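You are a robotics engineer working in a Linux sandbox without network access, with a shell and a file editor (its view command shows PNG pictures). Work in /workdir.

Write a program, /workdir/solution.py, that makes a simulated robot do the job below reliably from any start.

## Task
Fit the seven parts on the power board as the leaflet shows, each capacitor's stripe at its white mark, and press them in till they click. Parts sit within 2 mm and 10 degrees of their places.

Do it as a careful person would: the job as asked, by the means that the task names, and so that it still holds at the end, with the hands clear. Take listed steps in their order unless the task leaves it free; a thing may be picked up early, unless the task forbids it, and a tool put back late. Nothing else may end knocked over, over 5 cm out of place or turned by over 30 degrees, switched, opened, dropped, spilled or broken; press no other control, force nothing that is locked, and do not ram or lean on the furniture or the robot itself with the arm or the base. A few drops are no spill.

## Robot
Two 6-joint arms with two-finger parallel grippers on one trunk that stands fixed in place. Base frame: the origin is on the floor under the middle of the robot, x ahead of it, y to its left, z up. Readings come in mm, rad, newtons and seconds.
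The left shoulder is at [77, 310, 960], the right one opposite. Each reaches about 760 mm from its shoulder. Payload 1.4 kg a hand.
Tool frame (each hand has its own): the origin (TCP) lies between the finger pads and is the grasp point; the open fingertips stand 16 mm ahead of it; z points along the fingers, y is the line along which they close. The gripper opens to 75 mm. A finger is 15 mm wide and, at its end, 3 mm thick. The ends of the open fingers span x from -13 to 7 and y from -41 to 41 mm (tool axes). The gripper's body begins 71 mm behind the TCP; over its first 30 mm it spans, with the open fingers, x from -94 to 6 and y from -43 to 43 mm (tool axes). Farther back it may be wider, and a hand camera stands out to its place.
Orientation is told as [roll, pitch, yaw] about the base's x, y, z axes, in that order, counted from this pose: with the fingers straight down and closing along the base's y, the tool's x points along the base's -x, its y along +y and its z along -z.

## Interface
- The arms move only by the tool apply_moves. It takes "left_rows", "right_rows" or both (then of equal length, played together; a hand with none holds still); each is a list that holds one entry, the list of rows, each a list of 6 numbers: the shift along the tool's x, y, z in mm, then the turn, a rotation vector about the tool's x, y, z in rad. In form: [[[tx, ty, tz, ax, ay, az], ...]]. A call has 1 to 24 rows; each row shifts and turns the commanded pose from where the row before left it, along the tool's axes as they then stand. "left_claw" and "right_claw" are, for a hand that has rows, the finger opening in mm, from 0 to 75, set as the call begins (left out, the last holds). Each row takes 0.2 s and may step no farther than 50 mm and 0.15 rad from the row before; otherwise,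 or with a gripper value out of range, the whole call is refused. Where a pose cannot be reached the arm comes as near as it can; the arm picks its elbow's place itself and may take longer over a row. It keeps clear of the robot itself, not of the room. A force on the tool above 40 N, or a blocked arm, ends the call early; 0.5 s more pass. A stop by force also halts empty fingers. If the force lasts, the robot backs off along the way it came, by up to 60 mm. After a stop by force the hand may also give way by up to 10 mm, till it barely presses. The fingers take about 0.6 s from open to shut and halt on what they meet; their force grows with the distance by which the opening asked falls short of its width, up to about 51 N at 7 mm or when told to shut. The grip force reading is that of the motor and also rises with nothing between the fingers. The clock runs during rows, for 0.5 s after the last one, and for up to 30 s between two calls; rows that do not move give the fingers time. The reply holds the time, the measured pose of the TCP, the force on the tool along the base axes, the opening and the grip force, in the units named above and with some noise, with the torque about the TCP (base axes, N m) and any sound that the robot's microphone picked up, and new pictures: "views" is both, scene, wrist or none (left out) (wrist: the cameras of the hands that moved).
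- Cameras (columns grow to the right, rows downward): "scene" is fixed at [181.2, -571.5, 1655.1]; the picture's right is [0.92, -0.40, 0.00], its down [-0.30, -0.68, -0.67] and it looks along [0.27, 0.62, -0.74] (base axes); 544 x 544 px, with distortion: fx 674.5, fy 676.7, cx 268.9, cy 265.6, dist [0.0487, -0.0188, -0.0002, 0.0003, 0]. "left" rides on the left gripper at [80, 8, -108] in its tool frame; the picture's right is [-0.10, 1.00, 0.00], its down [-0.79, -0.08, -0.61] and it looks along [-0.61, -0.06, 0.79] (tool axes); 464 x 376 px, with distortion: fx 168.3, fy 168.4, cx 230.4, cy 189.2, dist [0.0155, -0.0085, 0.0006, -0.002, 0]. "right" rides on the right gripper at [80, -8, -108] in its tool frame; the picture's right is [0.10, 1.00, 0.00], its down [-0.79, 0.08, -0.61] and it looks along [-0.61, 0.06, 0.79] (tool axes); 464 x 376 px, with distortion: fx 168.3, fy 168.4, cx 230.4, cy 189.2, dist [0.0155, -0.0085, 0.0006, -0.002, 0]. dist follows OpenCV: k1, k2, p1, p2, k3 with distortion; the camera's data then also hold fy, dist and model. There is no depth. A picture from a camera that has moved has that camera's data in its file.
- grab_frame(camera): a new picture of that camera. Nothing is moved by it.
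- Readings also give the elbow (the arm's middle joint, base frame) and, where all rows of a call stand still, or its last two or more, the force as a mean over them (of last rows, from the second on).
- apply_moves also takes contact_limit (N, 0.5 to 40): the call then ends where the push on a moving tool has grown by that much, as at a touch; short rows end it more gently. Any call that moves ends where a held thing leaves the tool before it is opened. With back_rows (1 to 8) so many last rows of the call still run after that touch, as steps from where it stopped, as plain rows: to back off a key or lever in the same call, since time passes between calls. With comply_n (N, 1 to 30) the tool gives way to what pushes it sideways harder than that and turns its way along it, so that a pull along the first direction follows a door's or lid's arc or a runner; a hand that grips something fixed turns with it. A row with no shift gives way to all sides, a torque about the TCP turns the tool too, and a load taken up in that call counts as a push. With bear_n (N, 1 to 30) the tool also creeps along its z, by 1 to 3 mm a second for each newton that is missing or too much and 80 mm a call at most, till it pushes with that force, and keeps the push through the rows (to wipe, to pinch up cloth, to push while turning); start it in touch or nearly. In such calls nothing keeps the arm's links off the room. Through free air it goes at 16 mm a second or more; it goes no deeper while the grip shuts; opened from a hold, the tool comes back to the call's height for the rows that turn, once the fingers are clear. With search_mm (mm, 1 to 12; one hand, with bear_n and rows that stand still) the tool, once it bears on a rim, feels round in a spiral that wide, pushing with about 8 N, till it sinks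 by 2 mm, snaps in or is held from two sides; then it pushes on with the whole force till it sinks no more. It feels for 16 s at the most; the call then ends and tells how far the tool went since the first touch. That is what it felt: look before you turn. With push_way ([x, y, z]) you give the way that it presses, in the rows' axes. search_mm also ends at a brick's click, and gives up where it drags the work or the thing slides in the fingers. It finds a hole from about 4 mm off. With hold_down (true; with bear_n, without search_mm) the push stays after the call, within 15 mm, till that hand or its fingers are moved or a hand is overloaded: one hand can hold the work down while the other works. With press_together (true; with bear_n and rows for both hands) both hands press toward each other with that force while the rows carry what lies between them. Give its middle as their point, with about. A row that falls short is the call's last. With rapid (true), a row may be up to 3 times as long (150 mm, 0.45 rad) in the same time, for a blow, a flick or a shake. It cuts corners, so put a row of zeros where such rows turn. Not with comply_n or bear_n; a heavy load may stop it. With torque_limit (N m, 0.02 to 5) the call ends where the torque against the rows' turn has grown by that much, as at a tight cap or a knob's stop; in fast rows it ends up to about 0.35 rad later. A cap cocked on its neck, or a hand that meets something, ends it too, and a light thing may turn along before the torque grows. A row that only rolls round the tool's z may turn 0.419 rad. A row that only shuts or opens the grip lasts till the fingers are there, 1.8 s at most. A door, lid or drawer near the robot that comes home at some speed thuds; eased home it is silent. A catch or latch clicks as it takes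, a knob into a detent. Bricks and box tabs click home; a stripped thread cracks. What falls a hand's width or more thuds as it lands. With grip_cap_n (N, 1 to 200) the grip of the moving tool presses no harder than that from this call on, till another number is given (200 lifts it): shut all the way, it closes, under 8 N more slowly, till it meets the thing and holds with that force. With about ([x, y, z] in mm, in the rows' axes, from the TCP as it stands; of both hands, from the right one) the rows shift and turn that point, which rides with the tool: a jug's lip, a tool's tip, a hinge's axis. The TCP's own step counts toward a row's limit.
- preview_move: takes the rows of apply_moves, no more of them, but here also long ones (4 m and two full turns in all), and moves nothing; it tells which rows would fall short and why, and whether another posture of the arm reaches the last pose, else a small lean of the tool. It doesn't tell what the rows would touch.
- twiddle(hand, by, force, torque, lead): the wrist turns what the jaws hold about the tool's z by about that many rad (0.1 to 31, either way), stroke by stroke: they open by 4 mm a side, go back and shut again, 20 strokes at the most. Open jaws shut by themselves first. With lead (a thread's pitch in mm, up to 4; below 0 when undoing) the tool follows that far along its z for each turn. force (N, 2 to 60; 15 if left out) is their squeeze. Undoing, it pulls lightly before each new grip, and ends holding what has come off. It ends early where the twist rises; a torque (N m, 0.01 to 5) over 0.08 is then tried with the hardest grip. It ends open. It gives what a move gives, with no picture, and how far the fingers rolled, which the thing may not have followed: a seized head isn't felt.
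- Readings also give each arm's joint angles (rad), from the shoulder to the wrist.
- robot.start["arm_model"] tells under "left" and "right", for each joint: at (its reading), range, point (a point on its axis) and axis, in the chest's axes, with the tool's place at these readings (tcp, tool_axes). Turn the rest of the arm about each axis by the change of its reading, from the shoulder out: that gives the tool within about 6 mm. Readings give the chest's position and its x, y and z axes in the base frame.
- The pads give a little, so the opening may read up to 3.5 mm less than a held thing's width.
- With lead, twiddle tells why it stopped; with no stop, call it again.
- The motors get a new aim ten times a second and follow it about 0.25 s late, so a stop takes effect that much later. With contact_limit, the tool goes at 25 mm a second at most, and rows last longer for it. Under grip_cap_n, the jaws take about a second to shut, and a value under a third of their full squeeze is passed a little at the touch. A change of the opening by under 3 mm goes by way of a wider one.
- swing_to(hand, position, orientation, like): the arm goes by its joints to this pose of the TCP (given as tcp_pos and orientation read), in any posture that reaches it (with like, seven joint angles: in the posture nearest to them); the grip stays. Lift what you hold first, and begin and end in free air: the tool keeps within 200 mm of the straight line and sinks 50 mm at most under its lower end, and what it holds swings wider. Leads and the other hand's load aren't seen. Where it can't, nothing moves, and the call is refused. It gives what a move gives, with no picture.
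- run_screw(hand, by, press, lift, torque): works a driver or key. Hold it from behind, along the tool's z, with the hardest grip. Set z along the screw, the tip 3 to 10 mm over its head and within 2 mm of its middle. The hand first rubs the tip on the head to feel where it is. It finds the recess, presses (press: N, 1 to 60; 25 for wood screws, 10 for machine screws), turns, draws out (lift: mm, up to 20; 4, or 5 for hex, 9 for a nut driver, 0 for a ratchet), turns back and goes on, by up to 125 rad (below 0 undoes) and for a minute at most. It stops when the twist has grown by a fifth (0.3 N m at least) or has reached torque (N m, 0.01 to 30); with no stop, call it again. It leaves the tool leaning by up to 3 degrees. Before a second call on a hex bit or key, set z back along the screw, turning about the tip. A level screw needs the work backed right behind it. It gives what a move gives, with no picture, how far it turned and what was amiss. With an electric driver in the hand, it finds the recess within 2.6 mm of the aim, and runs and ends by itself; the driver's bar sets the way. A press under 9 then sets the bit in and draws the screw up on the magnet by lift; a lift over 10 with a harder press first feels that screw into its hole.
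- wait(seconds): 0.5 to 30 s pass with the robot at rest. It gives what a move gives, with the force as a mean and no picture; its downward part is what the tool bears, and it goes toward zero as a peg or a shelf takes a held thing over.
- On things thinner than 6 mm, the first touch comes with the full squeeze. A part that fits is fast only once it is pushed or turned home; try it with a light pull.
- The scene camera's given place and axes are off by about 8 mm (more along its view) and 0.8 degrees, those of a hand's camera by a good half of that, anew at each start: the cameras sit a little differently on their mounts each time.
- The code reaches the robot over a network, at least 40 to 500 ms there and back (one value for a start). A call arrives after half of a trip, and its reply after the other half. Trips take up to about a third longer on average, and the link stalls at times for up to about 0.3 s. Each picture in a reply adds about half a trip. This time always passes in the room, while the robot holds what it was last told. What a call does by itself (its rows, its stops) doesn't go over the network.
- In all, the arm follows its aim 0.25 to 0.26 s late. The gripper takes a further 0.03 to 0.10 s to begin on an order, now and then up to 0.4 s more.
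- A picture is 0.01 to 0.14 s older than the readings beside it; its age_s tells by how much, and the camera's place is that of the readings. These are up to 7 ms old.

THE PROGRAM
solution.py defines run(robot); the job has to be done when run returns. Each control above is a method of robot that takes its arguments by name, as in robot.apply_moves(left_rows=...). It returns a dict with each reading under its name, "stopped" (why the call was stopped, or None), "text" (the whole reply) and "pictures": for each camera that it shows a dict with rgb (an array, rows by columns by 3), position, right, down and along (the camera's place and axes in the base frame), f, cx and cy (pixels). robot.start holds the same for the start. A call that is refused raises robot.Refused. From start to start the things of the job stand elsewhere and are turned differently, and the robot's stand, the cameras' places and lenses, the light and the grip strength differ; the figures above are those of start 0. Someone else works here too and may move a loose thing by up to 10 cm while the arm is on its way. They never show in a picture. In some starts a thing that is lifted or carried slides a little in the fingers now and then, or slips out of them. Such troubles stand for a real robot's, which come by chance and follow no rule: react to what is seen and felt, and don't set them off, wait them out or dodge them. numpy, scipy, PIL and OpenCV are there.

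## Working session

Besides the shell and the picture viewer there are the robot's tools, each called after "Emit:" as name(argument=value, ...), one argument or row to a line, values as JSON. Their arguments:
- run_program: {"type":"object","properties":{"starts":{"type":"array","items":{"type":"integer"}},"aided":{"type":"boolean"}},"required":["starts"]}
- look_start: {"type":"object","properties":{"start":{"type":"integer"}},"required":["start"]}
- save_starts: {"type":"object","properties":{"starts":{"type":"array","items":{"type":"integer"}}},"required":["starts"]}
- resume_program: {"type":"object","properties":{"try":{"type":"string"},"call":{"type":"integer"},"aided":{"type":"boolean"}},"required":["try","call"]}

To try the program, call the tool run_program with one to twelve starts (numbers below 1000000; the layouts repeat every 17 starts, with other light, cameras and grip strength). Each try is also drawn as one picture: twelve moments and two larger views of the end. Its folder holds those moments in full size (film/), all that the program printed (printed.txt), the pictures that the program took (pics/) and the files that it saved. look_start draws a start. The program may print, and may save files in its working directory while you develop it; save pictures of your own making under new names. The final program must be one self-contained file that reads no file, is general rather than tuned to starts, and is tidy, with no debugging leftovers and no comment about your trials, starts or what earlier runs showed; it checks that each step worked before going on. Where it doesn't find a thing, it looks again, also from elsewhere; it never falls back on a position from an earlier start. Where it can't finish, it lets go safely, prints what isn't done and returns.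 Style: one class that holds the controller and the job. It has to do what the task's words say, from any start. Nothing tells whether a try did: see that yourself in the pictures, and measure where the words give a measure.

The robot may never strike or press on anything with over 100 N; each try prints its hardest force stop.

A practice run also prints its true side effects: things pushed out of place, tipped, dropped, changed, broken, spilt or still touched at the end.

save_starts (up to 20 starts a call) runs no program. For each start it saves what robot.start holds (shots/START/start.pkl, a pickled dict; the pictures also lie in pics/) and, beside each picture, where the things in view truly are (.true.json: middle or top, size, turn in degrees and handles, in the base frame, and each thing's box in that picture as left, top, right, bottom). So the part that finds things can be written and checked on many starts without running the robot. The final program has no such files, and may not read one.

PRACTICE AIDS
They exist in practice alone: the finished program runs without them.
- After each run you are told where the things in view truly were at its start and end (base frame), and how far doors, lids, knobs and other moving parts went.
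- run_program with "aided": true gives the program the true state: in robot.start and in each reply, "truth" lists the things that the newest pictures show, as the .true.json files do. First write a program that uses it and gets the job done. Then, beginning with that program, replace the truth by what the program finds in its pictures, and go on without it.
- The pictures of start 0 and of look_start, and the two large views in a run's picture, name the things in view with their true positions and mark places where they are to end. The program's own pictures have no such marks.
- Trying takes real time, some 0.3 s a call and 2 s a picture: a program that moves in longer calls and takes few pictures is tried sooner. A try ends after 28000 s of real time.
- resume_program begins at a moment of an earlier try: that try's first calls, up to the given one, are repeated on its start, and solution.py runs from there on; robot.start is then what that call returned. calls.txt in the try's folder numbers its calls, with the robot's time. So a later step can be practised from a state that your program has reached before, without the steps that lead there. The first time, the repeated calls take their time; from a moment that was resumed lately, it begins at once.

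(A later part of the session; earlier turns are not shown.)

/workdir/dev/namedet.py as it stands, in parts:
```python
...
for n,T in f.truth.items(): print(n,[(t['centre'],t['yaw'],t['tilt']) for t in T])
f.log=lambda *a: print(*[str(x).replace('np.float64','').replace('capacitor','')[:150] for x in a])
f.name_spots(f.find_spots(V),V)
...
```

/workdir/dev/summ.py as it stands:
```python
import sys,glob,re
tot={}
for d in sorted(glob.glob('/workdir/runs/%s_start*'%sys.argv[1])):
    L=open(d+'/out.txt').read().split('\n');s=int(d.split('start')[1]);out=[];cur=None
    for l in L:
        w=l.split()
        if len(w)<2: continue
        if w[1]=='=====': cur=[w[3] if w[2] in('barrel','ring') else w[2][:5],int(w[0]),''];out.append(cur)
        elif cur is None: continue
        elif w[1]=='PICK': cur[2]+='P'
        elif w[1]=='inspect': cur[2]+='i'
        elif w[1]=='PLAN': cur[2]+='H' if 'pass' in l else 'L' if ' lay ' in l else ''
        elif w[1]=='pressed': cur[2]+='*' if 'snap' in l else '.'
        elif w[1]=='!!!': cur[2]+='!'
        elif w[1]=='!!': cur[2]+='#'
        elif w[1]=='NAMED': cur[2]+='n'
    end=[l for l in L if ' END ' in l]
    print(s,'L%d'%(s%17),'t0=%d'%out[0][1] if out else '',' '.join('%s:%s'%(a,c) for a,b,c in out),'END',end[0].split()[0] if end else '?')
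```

Emit:
run_program(
  starts=[1785,1787,1790,1791,1792,1793,1794,1795,1796,1797,1799,1801],
  aided=true,
)

```text
start 1785: the program ran to its end; ended at 749 s after 254 calls; force stops 0; side effects: none; picture: runs/021_start1785/film.png
truly, at the start (base frame, mm): barrel jack middle [505.0, -135.0, 779.0], turned -86.0 degrees; ring choke middle [361.0, 237.0, 782.0], turned 45.0 degrees; small capacitor middle [361.0, -101.0, 773.0], turned -94.0 degrees; small capacitor middle [402.0, -142.0, 785.0], turned 4.0 degrees; transformer middle [446.0, 256.0, 786.0], turned -70.0 degrees; heat sink middle [528.0, 220.0, 768.0], turned -111.0 degrees; large capacitor middle [452.0, -138.0, 790.0], turned -176.0 degrees; right parts block middle [432.0, -140.0, 768.0], turned -86.0 degrees; left parts block middle [446.0, 256.0, 768.0], turned -70.0 degrees
truly, at the end (base frame, mm): barrel jack middle [452.0, -52.0, 793.0], turned -91.0 degrees; ring choke middle [454.0, 43.0, 800.0], turned -93.0 degrees; small capacitor middle [482.0, -44.0, 799.0], turned -89.0 degrees; small capacitor middle [509.0, -44.0, 799.0], turned -88.0 degrees; transformer middle [500.0, 0.0, 800.0], turned -91.0 degrees; heat sink middle [454.0, -3.0, 802.0], turned -88.0 degrees; large capacitor middle [500.0, 44.0, 804.0], turned -92.0 degrees; left parts block middle [446.0, 256.0, 768.0], turned -70.0 degrees; right parts block middle [432.0, -139.0, 768.0], turned -86.0 degrees
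All seven parts sit in the board.

start 1787: the program ran to its end; ended at 2618 s after 744 calls; force stops 0; side effects: pw jack is still touched; picture: runs/021_start1787/film.png
truly, at the start (base frame, mm): barrel jack middle [510.0, -281.0, 767.0], turned -157.0 degrees; ring choke middle [523.0, 292.0, 766.0], turned 35.0 degrees; small capacitor middle [355.0, -268.0, 785.0], turned -72.0 degrees; small capacitor middle [398.0, -254.0, 785.0], turned 18.0 degrees; transformer middle [554.0, 210.0, 786.0], turned -110.0 degrees; heat sink middle [633.0, 166.0, 783.0], turned -173.0 degrees; large capacitor middle [445.0, -239.0, 790.0], turned -162.0 degrees; right parts block middle [426.0, -245.0, 768.0], turned -72.0 degrees; left parts block middle [554.0, 210.0, 768.0], turned -110.0 degrees
truly, at the end (base frame, mm): ring choke middle [504.0, -7.0, 800.0], turned -90.0 degrees; small capacitor middle [559.0, -94.0, 799.0], turned -88.0 degrees; small capacitor middle [532.0, -94.0, 799.0], turned -88.0 degrees; transformer middle [550.0, -50.0, 800.0], turned -91.0 degrees; heat sink middle [516.0, 367.0, 767.0], turned 151.0 degrees; large capacitor middle [445.0, -239.0, 790.0], turned -162.0 degrees; right parts block middle [426.0, -245.0, 768.0], turned -72.0 degrees; left parts block middle [554.0, 209.0, 768.0], turned -110.0 degrees
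Setback: the left arm has no clear way.
Setback: the barrel jack slipped out of the right hand.
Setback: the barrel jack isn't to be seen.
Setback: it isn't clear how the barrel jack lies.
Setback: the barrel jack isn't to be seen.
Setback: the barrel jack isn't to be seen.
Setback: the right hand was stopped.
Setback: the small capacitor isn't where it was.
Setback: the small capacitor isn't to be seen.
Setback: it isn't clear how the small capacitor lies.
Setback: it isn't clear how the small capacitor lies.
Setback: the small capacitor slipped out of the left hand.
Setback: the small capacitor slipped out of the right hand.
Setback: the small capacitor isn't where it was.
Setback: the small capacitor's stripe isn't to be seen.
Setback: the small capacitor slipped out of the left hand.
Setback: the transformer has shifted in the fingers.
Not fitted: barrel jack, heat sink, large capacitor.

start 1790: the program ran to its end; ended at 1084 s after 342 calls; force stops 0; side effects: none; picture: runs/021_start1790/film.png
truly, at the start (base frame, mm): barrel jack middle [475.0, -124.0, 783.0], turned 107.0 degrees; ring choke middle [517.0, 281.0, 782.0], turned -50.0 degrees; small capacitor middle [332.0, -116.0, 783.0], turned 80.0 degrees; small capacitor middle [368.0, -147.0, 783.0], turned 39.0 degrees; transformer middle [448.0, 240.0, 786.0], turned -69.0 degrees; heat sink middle [310.0, 208.0, 768.0], turned 85.0 degrees; large capacitor middle [423.0, -136.0, 790.0], turned -177.0 degrees; right parts block middle [404.0, -137.0, 768.0], turned -87.0 degrees; left parts block middle [448.0, 240.0, 768.0], turned -69.0 degrees
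truly, at the end (base frame, mm): barrel jack middle [452.0, 48.0, 793.0], turned -88.0 degrees; ring choke middle [454.0, 143.0, 800.0], turned 90.0 degrees; small capacitor middle [482.0, 56.0, 799.0], turned -88.0 degrees; small capacitor middle [509.0, 56.0, 799.0], turned -90.0 degrees; transformer middle [500.0, 100.0, 800.0], turned -90.0 degrees; heat sink middle [454.0, 97.0, 802.0], turned -88.0 degrees; large capacitor middle [500.0, 144.0, 804.0], turned -90.0 degrees; left parts block middle [448.0, 240.0, 768.0], turned -69.0 degrees; right parts block middle [403.0, -136.0, 768.0], turned -87.0 degrees
All seven parts sit in the board.

start 1791: the program ran to its end; ended at 1289 s after 399 calls; force stops 0; side effects: none; picture: runs/021_start1791/film.png
truly, at the start (base frame, mm): barrel jack middle [525.0, -209.0, 779.0], turned -95.0 degrees; ring choke middle [387.0, 306.0, 786.0], turned -107.0 degrees; small capacitor middle [320.0, -187.0, 766.0], turned -81.0 degrees; small capacitor middle [422.0, -199.0, 785.0], turned -5.0 degrees; transformer middle [440.0, 290.0, 786.0], turned -107.0 degrees; heat sink middle [563.0, 241.0, 768.0], turned -13.0 degrees; large capacitor middle [494.0, -151.0, 778.0], turned -91.0 degrees; right parts block middle [452.0, -202.0, 768.0], turned -95.0 degrees; left parts block middle [440.0, 290.0, 768.0], turned -107.0 degrees; power board leaflet middle [696.0, 62.0, 893.0], turned -91.0 degrees
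truly, at the end (base frame, mm): barrel jack middle [452.0, -2.0, 793.0], turned -92.0 degrees; ring choke middle [454.0, 93.0, 800.0], turned 93.0 degrees; small capacitor middle [509.0, 6.0, 799.0], turned -87.0 degrees; small capacitor middle [482.0, 6.0, 799.0], turned -84.0 degrees; transformer middle [500.0, 50.0, 800.0], turned -89.0 degrees; heat sink middle [454.0, 47.0, 802.0], turned -92.0 degrees; large capacitor middle [500.0, 94.0, 804.0], turned -89.0 degrees; left parts block middle [440.0, 290.0, 768.0], turned -107.0 degrees; right parts block middle [451.0, -202.0, 768.0], turned -95.0 degrees
Setback: the small capacitor slipped out of the left hand.
Setback: the small capacitor slipped out of the left hand.
Setback: the large capacitor slipped out of the left hand.
All seven parts sit in the board.

start 1792: the program ran to its end; ended at 784 s after 261 calls; force stops 0; side effects: none; picture: runs/021_start1792/film.png
truly, at the start (base frame, mm): barrel jack middle [467.0, -93.0, 768.0], turned 10.0 degrees; ring choke middle [264.0, 241.0, 782.0], turned 153.0 degrees; small capacitor middle [346.0, -154.0, 785.0], turned -80.0 degrees; small capacitor middle [391.0, -159.0, 782.0], turned -125.0 degrees; transformer middle [314.0, 241.0, 786.0], turned -100.0 degrees; heat sink middle [373.0, 231.0, 788.0], turned -100.0 degrees; large capacitor middle [440.0, -138.0, 790.0], turned -170.0 degrees; left parts block middle [314.0, 241.0, 768.0], turned -100.0 degrees; right parts block middle [420.0, -142.0, 768.0], turned -80.0 degrees; power board leaflet middle [668.0, 130.0, 893.0], turned -96.0 degrees
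truly, at the end (base frame, mm): barrel jack middle [402.0, -2.0, 793.0], turned -90.0 degrees; ring choke middle [404.0, 93.0, 800.0], turned -89.0 degrees; small capacitor middle [432.0, 6.0, 799.0], turned -87.0 degrees; small capacitor middle [459.0, 6.0, 799.0], turned -89.0 degrees; transformer middle [450.0, 50.0, 800.0], turned -90.0 degrees; heat sink middle [404.0, 47.0, 802.0], turned -90.0 degrees; large capacitor middle [450.0, 94.0, 804.0], turned -90.0 degrees; left parts block middle [313.0, 241.0, 768.0], turned -100.0 degrees; right parts block middle [420.0, -141.0, 768.0], turned -80.0 degrees
All seven parts sit in the board.

start 1793: the program ran to its end; ended at 1104 s after 364 calls; force stops 0; side effects: none; picture: runs/021_start1793/film.png
truly, at the start (base frame, mm): barrel jack middle [465.0, -184.0, 779.0], turned -67.0 degrees; ring choke middle [386.0, 153.0, 786.0], turned -90.0 degrees; small capacitor middle [341.0, -245.0, 782.0], turned 113.0 degrees; small capacitor middle [370.0, -223.0, 785.0], turned 23.0 degrees; transformer middle [441.0, 153.0, 786.0], turned -90.0 degrees; heat sink middle [501.0, 143.0, 783.0], turned -117.0 degrees; large capacitor middle [416.0, -204.0, 790.0], turned -157.0 degrees; right parts block middle [398.0, -211.0, 768.0], turned -67.0 degrees; left parts block middle [441.0, 153.0, 768.0], turned -90.0 degrees; power board leaflet middle [668.0, 2.0, 893.0], turned -94.0 degrees
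truly, at the end (base frame, mm): barrel jack middle [402.0, -52.0, 793.0], turned -89.0 degrees; ring choke middle [404.0, 43.0, 800.0], turned -91.0 degrees; small capacitor middle [459.0, -44.0, 799.0], turned -90.0 degrees; small capacitor middle [432.0, -44.0, 799.0], turned -89.0 degrees; transformer middle [450.0, 0.0, 800.0], turned -92.0 degrees; heat sink middle [404.0, -3.0, 802.0], turned -89.0 degrees; large capacitor middle [450.0, 44.0, 804.0], turned -92.0 degrees; right parts block middle [397.0, -212.0, 768.0], turned -67.0 degrees; left parts block middle [441.0, 153.0, 768.0], turned -90.0 degrees
Setback: the small capacitor slipped out of the left hand.
Setback: the large capacitor slipped out of the right hand.
Setback: the large capacitor slipped out of the right hand.
All seven parts sit in the board.

start 1794: the program ran to its end; ended at 761 s after 275 calls; force stops 0; side effects: none; picture: runs/021_start1794/film.png
truly, at the start (base frame, mm): barrel jack middle [496.0, -263.0, 783.0], turned -138.0 degrees; ring choke middle [458.0, 200.0, 786.0], turned -75.0 degrees; small capacitor middle [360.0, -177.0, 785.0], turned -116.0 degrees; small capacitor middle [401.0, -197.0, 785.0], turned -26.0 degrees; transformer middle [511.0, 214.0, 786.0], turned -75.0 degrees; heat sink middle [569.0, 229.0, 788.0], turned -75.0 degrees; large capacitor middle [445.0, -219.0, 790.0], turned 154.0 degrees; right parts block middle [428.0, -210.0, 768.0], turned -116.0 degrees; left parts block middle [511.0, 214.0, 768.0], turned -75.0 degrees
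truly, at the end (base frame, mm): barrel jack middle [502.0, -102.0, 793.0], turned -88.0 degrees; ring choke middle [504.0, -7.0, 800.0], turned -91.0 degrees; small capacitor middle [532.0, -94.0, 799.0], turned -87.0 degrees; small capacitor middle [559.0, -94.0, 799.0], turned -88.0 degrees; transformer middle [550.0, -50.0, 800.0], turned -90.0 degrees; heat sink middle [504.0, -53.0, 802.0], turned -92.0 degrees; large capacitor middle [550.0, -6.0, 804.0], turned -90.0 degrees; right parts block middle [427.0, -210.0, 768.0], turned -116.0 degrees; left parts block middle [511.0, 214.0, 768.0], turned -75.0 degrees
Setback: the barrel jack isn't where it was.
All seven parts sit in the board.

start 1795: the program ran to its end; ended at 830 s after 287 calls; force stops 0; side effects: none; picture: runs/021_start1795/film.png
truly, at the start (base frame, mm): barrel jack middle [451.0, -186.0, 779.0], turned -65.0 degrees; ring choke middle [347.0, 213.0, 786.0], turned -60.0 degrees; small capacitor middle [317.0, -248.0, 785.0], turned -65.0 degrees; small capacitor middle [358.0, -229.0, 785.0], turned 25.0 degrees; transformer middle [394.0, 240.0, 786.0], turned -61.0 degrees; heat sink middle [421.0, 254.0, 783.0], turned -177.0 degrees; large capacitor middle [454.0, -258.0, 771.0], turned 97.0 degrees; right parts block middle [385.0, -216.0, 768.0], turned -65.0 degrees; left parts block middle [394.0, 241.0, 768.0], turned -60.0 degrees; power board leaflet middle [667.0, 23.0, 893.0], turned -90.0 degrees
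truly, at the end (base frame, mm): barrel jack middle [402.0, -2.0, 793.0], turned -91.0 degrees; ring choke middle [404.0, 93.0, 800.0], turned -89.0 degrees; small capacitor middle [459.0, 6.0, 799.0], turned -90.0 degrees; small capacitor middle [432.0, 6.0, 799.0], turned -86.0 degrees; transformer middle [450.0, 50.0, 800.0], turned -90.0 degrees; heat sink middle [404.0, 47.0, 802.0], turned -88.0 degrees; large capacitor middle [450.0, 94.0, 804.0], turned -90.0 degrees; left parts block middle [394.0, 241.0, 768.0], turned -60.0 degrees; right parts block middle [384.0, -216.0, 768.0], turned -65.0 degrees
Setback: the small capacitor doesn't go into its holes.
All seven parts sit in the board.

start 1796: the program ran to its end; ended at 698 s after 261 calls; force stops 0; side effects: none; picture: runs/021_start1796/film.png
truly, at the start (base frame, mm): barrel jack middle [642.0, -187.0, 783.0], turned 24.0 degrees; ring choke middle [354.0, 227.0, 782.0], turned -171.0 degrees; small capacitor middle [496.0, -172.0, 785.0], turned -95.0 degrees; small capacitor middle [541.0, -176.0, 785.0], turned -4.0 degrees; transformer middle [427.0, 262.0, 786.0], turned -63.0 degrees; heat sink middle [480.0, 289.0, 788.0], turned -63.0 degrees; large capacitor middle [590.0, -179.0, 790.0], turned 176.0 degrees; left parts block middle [427.0, 262.0, 768.0], turned -63.0 degrees; right parts block middle [570.0, -178.0, 768.0], turned -94.0 degrees; power board leaflet middle [687.0, 107.0, 893.0], turned -78.0 degrees
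truly, at the end (base frame, mm): barrel jack middle [452.0, -2.0, 793.0], turned -88.0 degrees; ring choke middle [454.0, 93.0, 800.0], turned -88.0 degrees; small capacitor middle [509.0, 6.0, 799.0], turned -90.0 degrees; small capacitor middle [482.0, 6.0, 799.0], turned -83.0 degrees; transformer middle [500.0, 50.0, 800.0], turned -90.0 degrees; heat sink middle [454.0, 47.0, 802.0], turned -90.0 degrees; large capacitor middle [500.0, 94.0, 804.0], turned -89.0 degrees; left parts block middle [427.0, 262.0, 768.0], turned -63.0 degrees; right parts block middle [569.0, -178.0, 768.0], turned -95.0 degrees
All seven parts sit in the board.

start 1797: the program ran to its end; ended at 981 s after 347 calls; force stops 0; side effects: none; picture: runs/021_start1797/film.png
truly, at the start (base frame, mm): barrel jack middle [423.0, -266.0, 779.0], turned -62.0 degrees; ring choke middle [270.0, 83.0, 782.0], turned -11.0 degrees; small capacitor middle [278.0, -335.0, 782.0], turned -9.0 degrees; small capacitor middle [317.0, -314.0, 783.0], turned -73.0 degrees; transformer middle [322.0, 92.0, 786.0], turned -82.0 degrees; heat sink middle [387.0, 94.0, 783.0], turned 75.0 degrees; large capacitor middle [370.0, -294.0, 787.0], turned -45.0 degrees; right parts block middle [359.0, -300.0, 768.0], turned -62.0 degrees; left parts block middle [322.0, 92.0, 768.0], turned -82.0 degrees; power board leaflet middle [600.0, 42.0, 893.0], turned -103.0 degrees
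truly, at the end (base frame, mm): barrel jack middle [352.0, -102.0, 793.0], turned -92.0 degrees; ring choke middle [354.0, -7.0, 800.0], turned -90.0 degrees; small capacitor middle [382.0, -94.0, 799.0], turned -92.0 degrees; small capacitor middle [409.0, -94.0, 799.0], turned -91.0 degrees; transformer middle [400.0, -50.0, 800.0], turned -91.0 degrees; heat sink middle [354.0, -53.0, 802.0], turned -89.0 degrees; large capacitor middle [400.0, -6.0, 804.0], turned -90.0 degrees; right parts block middle [359.0, -300.0, 768.0], turned -63.0 degrees; left parts block middle [322.0, 91.0, 768.0], turned -82.0 degrees; clear blister tray middle [580.0, 650.0, 830.0], turned 90.0 degrees; clear blister tray middle [580.0, 650.0, 810.0], turned 90.0 degrees; clear blister tray middle [580.0, 649.0, 790.0], turned 89.0 degrees; clear blister tray middle [580.0, 651.0, 770.0], turned 90.0 degrees
All seven parts sit in the board.

start 1799: the program ran to its end; ended at 1605 s after 502 calls; force stops 0; side effects: none; picture: runs/021_start1799/film.png
truly, at the start (base frame, mm): barrel jack middle [605.0, -231.0, 779.0], turned -110.0 degrees; ring choke middle [248.0, 264.0, 782.0], turned -1.0 degrees; small capacitor middle [454.0, -160.0, 782.0], turned -48.0 degrees; small capacitor middle [541.0, -152.0, 766.0], turned -60.0 degrees; transformer middle [324.0, 238.0, 786.0], turned -106.0 degrees; heat sink middle [368.0, 157.0, 768.0], turned 76.0 degrees; large capacitor middle [557.0, -224.0, 787.0], turned -1.0 degrees; left parts block middle [324.0, 238.0, 768.0], turned -106.0 degrees; power board leaflet middle [597.0, 111.0, 893.0], turned -74.0 degrees; right parts block middle [536.0, -206.0, 768.0], turned -110.0 degrees
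truly, at the end (base frame, mm): barrel jack middle [402.0, -52.0, 793.0], turned -90.0 degrees; ring choke middle [404.0, 43.0, 800.0], turned -88.0 degrees; small capacitor middle [459.0, -44.0, 799.0], turned -90.0 degrees; small capacitor middle [432.0, -44.0, 799.0], turned -89.0 degrees; transformer middle [450.0, 0.0, 800.0], turned -92.0 degrees; heat sink middle [404.0, -3.0, 802.0], turned -89.0 degrees; large capacitor middle [450.0, 44.0, 804.0], turned -92.0 degrees; left parts block middle [324.0, 238.0, 768.0], turned -106.0 degrees; right parts block middle [533.0, -208.0, 768.0], turned -108.0 degrees
Setback: the left arm has no clear way.
Setback: it isn't clear how the small capacitor lies.
Setback: it isn't clear how the small capacitor lies.
Setback: the heat sink isn't where it was.
Setback: the right hand's fingers missed the heat sink.
Setback: the heat sink slipped out of the left hand.
Setback: the large capacitor slipped out of the left hand.
Setback: the left arm has no clear way.
Setback: the large capacitor slipped out of the right hand.
Setback: the large capacitor slipped out of the left hand.
All seven parts sit in the board.

start 1801: the program ran to its end; ended at 687 s after 239 calls; force stops 0; side effects: none; picture: runs/021_start1801/film.png
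truly, at the start (base frame, mm): barrel jack middle [494.0, -244.0, 779.0], turned -76.0 degrees; ring choke middle [507.0, 200.0, 786.0], turned -84.0 degrees; small capacitor middle [351.0, -279.0, 785.0], turned -76.0 degrees; small capacitor middle [394.0, -268.0, 785.0], turned 14.0 degrees; transformer middle [562.0, 205.0, 786.0], turned -84.0 degrees; heat sink middle [621.0, 211.0, 788.0], turned -84.0 degrees; large capacitor middle [443.0, -256.0, 790.0], turned -166.0 degrees; right parts block middle [423.0, -261.0, 768.0], turned -76.0 degrees; left parts block middle [562.0, 205.0, 768.0], turned -84.0 degrees
truly, at the end (base frame, mm): barrel jack middle [502.0, -102.0, 793.0], turned -90.0 degrees; ring choke middle [504.0, -7.0, 800.0], turned -91.0 degrees; small capacitor middle [559.0, -94.0, 799.0], turned -88.0 degrees; small capacitor middle [532.0, -94.0, 799.0], turned -84.0 degrees; transformer middle [550.0, -50.0, 800.0], turned -90.0 degrees; heat sink middle [504.0, -53.0, 802.0], turned -92.0 degrees; large capacitor middle [550.0, -6.0, 804.0], turned -90.0 degrees; right parts block middle [423.0, -261.0, 768.0], turned -76.0 degrees; left parts block middle [562.0, 205.0, 768.0], turned -84.0 degrees
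Setback: it isn't clear how the ring choke lies.
Setback: it isn't clear how the ring choke lies.
Setback: the right hand can't lay the small capacitor down.
Setback: the right hand can't lay the small capacitor down.
Setback: the right hand can't lay the small capacitor down.
Setback: the right hand can't lay the small capacitor down.
Setback: the right hand can't lay the small capacitor down.
Setback: the right hand can't lay the small capacitor down.
Setback: the right hand can't lay the small capacitor down.
Setback: the right hand can't lay the small capacitor down.
Setback: the right hand can't lay the small capacitor down.
Setback: the right hand can't lay the small capacitor down.
Setback: the right hand can't lay the small capacitor down.
Setback: the right hand can't lay the small capacitor down.
Setback: the right hand can't lay the small capacitor down.
All seven parts sit in the board.
```

```bash
cd /workdir; python3 dev/summ.py 021; for d in runs/021*; do echo $d $(stat -c %y $d/solution.py | cut -c12-19) $(stat -c %y $d/out.txt | cut -c12-19) $(grep END $d/out.txt); done; awk '/===== barrel/{p=1} /===== ring/{p=0} p' runs/021_start1787/out.txt | grep -v "approach\|MODE\|sight\|closing" | sed 's/np.float64//g; s/ sd \[[^]]*\]//' | cut -c1-200 | head -90
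```

```text
1785 L0 t0=200 jack:P* choke:PiHi.* small:Pii* small:PiiHi* trans:P* heat:PiHi* large:Pi.* END 749
1787 L2 t0=170 jack:P#!i#!!nnnnnnnP!!nnnnnn! choke:PiiiHii* small:Pi* small:Pii#!nPnn!!nnnnnP!nP!nPiHi..#!nP#!nPnn!Piiii!iiHi#!nPiLnPiiiiHi.* trans:P!i*# heat:P END 2618
1790 L5 t0=179 jack:PiLnPiiHi* choke:PiiiHi* small:PiiHi..* small:PiiiiHii* trans:P* heat:PiHi* large:Pi* END 1084
1791 L6 t0=188 jack:P* choke:P* small:PiiiiH#!nPiiiiH#!nPiiiiHi.* small:Pi.* trans:P.* heat:PiHi.* large:PiiiiH#!nPiHi* END 1289
1792 L7 t0=186 jack:PiiiiHii* choke:PiHi* small:PiHi* small:Pi* trans:P* heat:P* large:Pi.* END 784
1793 L8 t0=159 jack:P* choke:P* small:PiiiiH#!nPiiHi* small:Pii* trans:Pii.* heat:PiiHi* large:Pi#!nP#!nPiiiHi* END 1104
1794 L9 t0=181 jack:PiiLnP!nPiHi..* choke:P.* small:Pi* small:Pi* trans:P* heat:P* large:Pi.* END 761
1795 L10 t0=176 jack:P.* choke:P* small:Pi* small:Pi......!iiii* trans:P* heat:PiiHi* large:PiHi.* END 830
1796 L11 t0=167 jack:PiLnPiiHi.* choke:PiHi* small:Pi* small:Pii.* trans:P* heat:P* large:Pi* END 698
1797 L12 t0=154 jack:P* choke:PiHi.* small:PiiLnPiiiHi* small:PiHi* trans:Pii..* heat:PiHii.* large:PiHi* END 981
1799 L14 t0=240 jack:P* choke:PiiiHii.* small:PiiiHi* small:P!nP!nPi* trans:P* heat:Pn!PiH!iH#!nPiLnPiHi* large:PiH!#!nPiiH#!nPiH#!nPiHi* END 1605
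1801 L16 t0=194 jack:P* choke:P!nP!nP* small:PiL!L!L!L!L!L!L!L!L!L!L!L!L! small:Pi* trans:P* heat:P.* large:Pi.* small:nPi* END 687
runs/021_start1785 13:18:08 13:35:03 749 END 67.73 255 311 MB
runs/021_start1787 13:18:48 14:20:41 2618 END 367.63 745 365 MB
runs/021_start1790 13:17:32 13:42:22 1084 END 83.82 343 293 MB
runs/021_start1791 13:18:47 13:48:44 1289 END 110.31 400 305 MB
runs/021_start1792 13:18:09 13:35:34 784 END 58.83 262 302 MB
runs/021_start1793 13:17:29 13:42:10 1104 END 98.76 365 302 MB
runs/021_start1794 13:18:04 13:34:57 761 END 63.51 276 308 MB
runs/021_start1795 13:18:48 13:39:08 830 END 67.64 288 295 MB
runs/021_start1796 13:18:48 13:35:43 698 END 61.73 262 279 MB
runs/021_start1797 13:18:06 13:41:39 981 END 74.71 348 298 MB
runs/021_start1799 13:17:32 13:54:31 1605 END 185.49 503 316 MB
runs/021_start1801 13:17:30 13:32:36 687 END 66.76 240 277 MB
170 ===== barrel jack 32.79
170 PICK barrel jack right 11.93 pass 22.00 20.24 [ 0.01 -0.01 -1.  ]
190 confirm barrel jack [ 0.64 -1.51 -0.95  0.01 -0.01 -0.06] miss 0.05 0.04 628 -1378.66 [0, 200, 239] vs [-7.  -2.  -0.3] yaw -156/-157 tilt 91/90
194 confirm barrel jack [-0.17 -0.12  0.27 -0.41 -0.13  0.07] miss 0.05 0.06 767 -1859.68 [0, 200, 239] vs [-7.2 -2.1 -0.1] yaw -156/-157 tilt 91/90
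203 closed right 21.00 22 55.30 [ 2.2 -0.9  3.9]
227 anchor left {'right'} [-0.1  -0.15  0.24  0.06  0.   -0.  ] 
228 anchor right set() [ 0.58 -0.72 -0.21 -0.    0.03  0.11] 
228 !!! the left arm has no clear way
250 inspect barrel jack [ 0.76 -0.11 -1.05  0.12  2.19  0.31] miss 0.04 1854 [-1758, -1546, -1579, -1531, -1498, -1535, -1460] [0, 178, 212, 227] [ 2.77 -1.45 -1.29] vs [-7.8 -0.2  0.9] yaw 8/8 tilt 1
254 ~~ ['heard: thud, thud']
254 !! drive ['heard: thud, thud', 'stopped in row 10 (right hand): the held thing left the tool; the commanded pose is now the measured one']
254 anchor left {'right'} [-0.   -0.1   0.    0.01  0.    0.06] 
255 anchor right set() [-0.03 -0.17 -0.17 -0.    0.02  0.06] 
255 !!! the barrel jack slipped out of the right hand
271 spot [331.21  26.2  784.  ] []
281 block left 0.92 [537.92 204.11 760.  ] -115.00
334 block left 1.31 [542.8  210.74 760.  ] -111.00
334 spot [ 356. -238.  784.] [('barrel jack', -7, (0.64), 99), ('barrel jack', -3, (0.66), 119), ('barrel jack', -3, (0.7), 89), ('barrel jack', -3, (0.66), 87), ('barrel jack', -1, (0.61), 107)]
334 spot [ 330. -248.  784.] [('barrel jack', -41, (0.81), 236), ('barrel jack', -20, (0.84), 226), ('barrel jack', -3, (0.8), 224), ('barrel jack', 0, (0.69), 315), ('barrel jack', 43, (0.67), 362)]
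334 spot [ 332. -270.  784.] [('barrel jack', -21, (0.98), 225), ('barrel jack', -5, (0.77), 261), ('barrel jack', -3, (0.84), 264), ('barrel jack', -2, (0.99), 182), ('barrel jack', 3, (0.86), 208)]
334 spot [ 382. -230.  784.] [('barrel jack', -2, (0.5), 167), ('barrel jack', -1, (0.47), 169), ('barrel jack', -1, (0.55), 151), ('barrel jack', 0, (0.59), 155), ('barrel jack', 0, (0.51), 160)]
334 spot [566. 198. 784.] []
334 spot [ 404. -218.  784.] [('barrel jack', -8, (0.54), 131), ('barrel jack', -3, (0.48), 125), ('barrel jack', 2, (0.65), 91)]
334 spot [ 366. -258.  784.] [('barrel jack', 0, (0.61), 129), ('barrel jack', 1, (0.58), 157), ('barrel jack', 5, (0.69), 127), ('barrel jack', 9, (0.68), 156), ('barrel jack', 12, (0.69), 148)]
334 spot [ 342. -330.  772.] [('barrel jack', -1, (0.87), 71), ('barrel jack', 0, (0.77), 49), ('barrel jack', 0, (0.85), 71), ('barrel jack', 0, (0.8), 49), ('barrel jack', 0, (0.81), 74)]
334 spot [314. 322. 772.] []
334   again [('barrel jack', -437, (0.61)), ('barrel jack', -480, (0.57))] [[3.0, -1.0, -1.0], [-0.0, -1.0, -4.0]]
334 spot [314. 346. 772.] [('barrel jack', -480, (0.57), 923), ('barrel jack', -475, (0.57), 919), ('barrel jack', -443, (0.56), 973), ('barrel jack', -435, (0.55), 948), ('barrel jack', -434, (0.58),
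334 spot [ 340. -352.  772.] [('barrel jack', 1, (0.34), 79), ('barrel jack', 2, (0.37), 78), ('barrel jack', 2, (0.39), 64), ('barrel jack', 3, (0.37), 75)]
334 spot [ 378. -306.  772.] [('barrel jack', 0, (0.26), 75), ('barrel jack', 1, (0.26), 85), ('barrel jack', 1, (0.25), 86)]
376 spot [ 356. -238.  784.] [('barrel jack', -7, (0.64), 99), ('barrel jack', -3, (0.66), 119), ('barrel jack', -3, (0.7), 89), ('barrel jack', -3, (0.66), 87), ('barrel jack', -1, (0.61), 107)]
376 spot [ 330. -248.  784.] [('barrel jack', -41, (0.81), 236), ('barrel jack', -20, (0.84), 226), ('barrel jack', -3, (0.8), 224), ('barrel jack', 0, (0.69), 315), ('barrel jack', 43, (0.67), 362)]
376 spot [ 332. -270.  784.] [('barrel jack', -21, (0.98), 225), ('barrel jack', -5, (0.77), 261), ('barrel jack', -3, (0.84), 264), ('barrel jack', -2, (0.99), 182), ('barrel jack', 3, (0.86), 208)]
376 spot [ 382. -230.  784.] [('barrel jack', -2, (0.5), 167), ('barrel jack', -1, (0.47), 169), ('barrel jack', -1, (0.55), 151), ('barrel jack', 0, (0.59), 155), ('barrel jack', 0, (0.51), 160)]
376 spot [ 404. -218.  784.] [('barrel jack', -8, (0.54), 131), ('barrel jack', -3, (0.48), 125), ('barrel jack', 2, (0.65), 91)]
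376 spot [ 476. -228.  784.] []
376 spot [ 472. -206.  784.] []
376 spot [ 488. -262.  772.] []
376 spot [ 366. -258.  784.] [('barrel jack', 0, (0.61), 129), ('barrel jack', 1, (0.58), 157), ('barrel jack', 5, (0.69), 127), ('barrel jack', 9, (0.68), 156), ('barrel jack', 12, (0.69), 148)]
376 spot [ 342. -330.  772.] [('barrel jack', -1, (0.87), 71), ('barrel jack', 0, (0.77), 49), ('barrel jack', 0, (0.85), 71), ('barrel jack', 0, (0.8), 49), ('barrel jack', 0, (0.81), 74)]
376 spot [ 378. -306.  772.] [('barrel jack', 0, (0.26), 75), ('barrel jack', 1, (0.26), 85), ('barrel jack', 1, (0.25), 86)]
376 spot [ 340. -352.  772.] [('barrel jack', 1, (0.34), 79), ('barrel jack', 2, (0.37), 78), ('barrel jack', 2, (0.39), 64), ('barrel jack', 3, (0.37), 75)]
431 spot [ 356. -238.  784.] [('barrel jack', -7, (0.64), 99), ('barrel jack', -3, (0.66), 119), ('barrel jack', -3, (0.7), 89), ('barrel jack', -3, (0.66), 87), ('barrel jack', -1, (0.61), 107)]
431 spot [ 334. -246.  784.] [('barrel jack', -16, (0.86), 226), ('barrel jack', 0, (0.82), 223), ('barrel jack', 0, (0.84), 271), ('barrel jack', 0, (0.69), 316), ('barrel jack', 17, (0.8), 302)]
431 spot [ 382. -230.  784.] [('barrel jack', -2, (0.5), 167), ('barrel jack', -1, (0.47), 169), ('barrel jack', -1, (0.55), 151), ('barrel jack', 0, (0.59), 155), ('barrel jack', 0, (0.51), 160)]
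431 spot [ 342. -332.  772.] [('barrel jack', 1, (0.1), 41), ('barrel jack', 1, (0.1), 42), ('barrel jack', 1, (0.07), 49), ('barrel jack', 2, (0.08), 56), ('barrel jack', 4, (0.08), 80)]
431 spot [ 332. -274.  784.] [('barrel jack', -24, (0.83), 248), ('barrel jack', -22, (0.84), 223), ('barrel jack', -17, (0.83), 268), ('barrel jack', -3, (0.82), 226)]
431 spot [ 366. -258.  784.] [('barrel jack', 0, (0.61), 129), ('barrel jack', 1, (0.58), 157), ('barrel jack', 5, (0.69), 127), ('barrel jack', 9, (0.68), 156), ('barrel jack', 12, (0.69), 148)]
431 spot [ 378. -306.  772.] [('barrel jack', 0, (0.26), 75), ('barrel jack', 1, (0.26), 85), ('barrel jack', 1, (0.25), 86)]
431 spot [ 340. -354.  772.] [('barrel jack', 1, (0.37), 73), ('barrel jack', 2, (0.38), 75), ('barrel jack', 2, (0.38), 64), ('barrel jack', 3, (0.36), 74), ('barrel jack', 3, (0.37), 90)]
431 spot [ 332. -462.  772.] []
431 spot [ 406. -344.  772.] []
431 spot [ 328. -484.  772.] []
431 spot [ 324. -506.  772.] []
431 !!! the barrel jack isn't to be seen
444 block left 0.82 [541.66 212.41 760.  ] -110.00
476 block left 1.22 [541.66 212.41 760.  ] -110.00
483 block right 1.35 [ 420.12 -246.    760.  ] -72.00
492 block right 1.29 [ 420.12 -246.    760.  ] -72.00
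492 spot [544. 212. 784.] [('transformer', -15772, (0.15), 9770), ('transformer', -15609, (0.16), 9764), ('transformer', -10433, (0.58), 9772)]
492 NAMED transformer vs [-8.1  2.9 -0.1] yaw -110/-110 tilt 1/0 [0, 163]
492   again [('ring choke', -4323, (0.22)), ('ring choke', -4522, (0.21))] [[0.0, 2.0, 1.0], [1.0, -1.0, -2.0], [-1.0, 1.0, 0.0], [1.0, 0.0, 1.0]]
492 spot [514. 294. 772.] [('ring choke', -4522, (0.21), 4079), ('ring choke', -3816, (0.34), 4005), ('ring choke', -3204, (0.41), 3972)]
492 NAMED ring choke vs [-7.5  5.1 -0.5] yaw 35/35 tilt 97/95 [0]
492 spot [ 436. -240.  784.] [('large capacitor', -5275, (0.12), 4072), ('large capacitor', -4568, (0.2), 3999), ('large capacitor', -4101, (0.24), 4073), ('heat sink', -4045, (0.21), 3658)]
492 NAMED large capacitor vs [-7.9 -1.6  0.6] yaw -163/-162 tilt 1/0 [0]
492 spot [ 456. -164.  772.] []
492 spot [ 440. -180.  772.] []
492 spot [ 476. -308.  772.] []
492 spot [ 434. -158.  772.] []
492 spot [ 500. -306.  772.] []
492 spot [494. 284. 772.] []
492 spot [566. 214. 784.] []
492   again [('heat sink', -806, (0.35)), ('heat sink', -1069, (0.22))] [[-1.0, 0.0, -3.0], [-0.0, -2.0, -2.0]]
492 spot [636. 172. 784.] [('heat sink', -1069, (0.22), 2594), ('heat sink', -781, (0.4), 1687), ('heat sink', -742, (0.38), 1660), ('heat sink', -738, (0.32), 2443), ('heat sink', -673, (0.34), 2421)
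492 spot [ 450. -142.  772.] [('heat sink', -132, (0.07), 320), ('heat sink', -131, (0.07), 322), ('heat sink', -130, (0.07), 326), ('heat sink', -128, (0.09), 279), ('barrel jack', -126, (0.11), 286)
492 NAMED heat sink vs [-5.   5.4 -2.1] yaw -173/-173 tilt 90/90 [0]
492 spot [ 450. -142.  772.] [('barrel jack', -129, (0.12), 286), ('barrel jack', -127, (0.14), 280), ('barrel jack', -125, (0.14), 303), ('barrel jack', -123, (0.13), 320)]
492 NAMED barrel jack vs [ 349.9 -113.   639. ] yaw -8/-92 tilt 89/90 [0, 2, 4, 6]
538 spot [ 346. -342.  772.] [('small capacitor', -27, (1.02), 76), ('small capacitor', -19, (1.01), 79), ('small capacitor', -13, (1.11), 80), ('small capacitor', -12, (1.08), 73), ('small capacitor'
538 spot [ 390. -254.  784.] [('small capacitor', -1982, (0.12), 2355), ('small capacitor', -1911, (0.12), 2345), ('small capacitor', -1868, (0.13), 2347)]
538 NAMED small capacitor vs [-7.8 -1.4  0.4] yaw 19/18 tilt 2/0 [0, 70, 113]
538 spot [ 346. -268.  784.] [('small capacitor', -2190, (0.15), 1656), ('small capacitor', -1951, (0.22), 1647), ('small capacitor', -1944, (0.22), 1632), ('small capacitor', -1888, (0.25), 1645)]
538 NAMED small capacitor vs [-7.9 -1.6  1.4] yaw -72/-72 tilt 0/0 [0, 238, 245]
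538 PICK barrel jack right 11.84 pass 13.00 34.15 [ 0.67  0.26 -0.7 ]
543 confirm barrel jack [-0.17 -1.15  0.93  0.03  0.58  1.04] miss 0.12 1.00 0 0.00 [0, 2, 4, 6] vs [ 349.7 -114.2  640. ] yaw -12/-92 tilt 90/90
544 !!! it isn't clear how the barrel jack lies
558 spot [ 453.1  -143.21  784.  ] []
607 spot [ 566. -116.  799.] []
607 spot [ 544. -120.  799.] []
```

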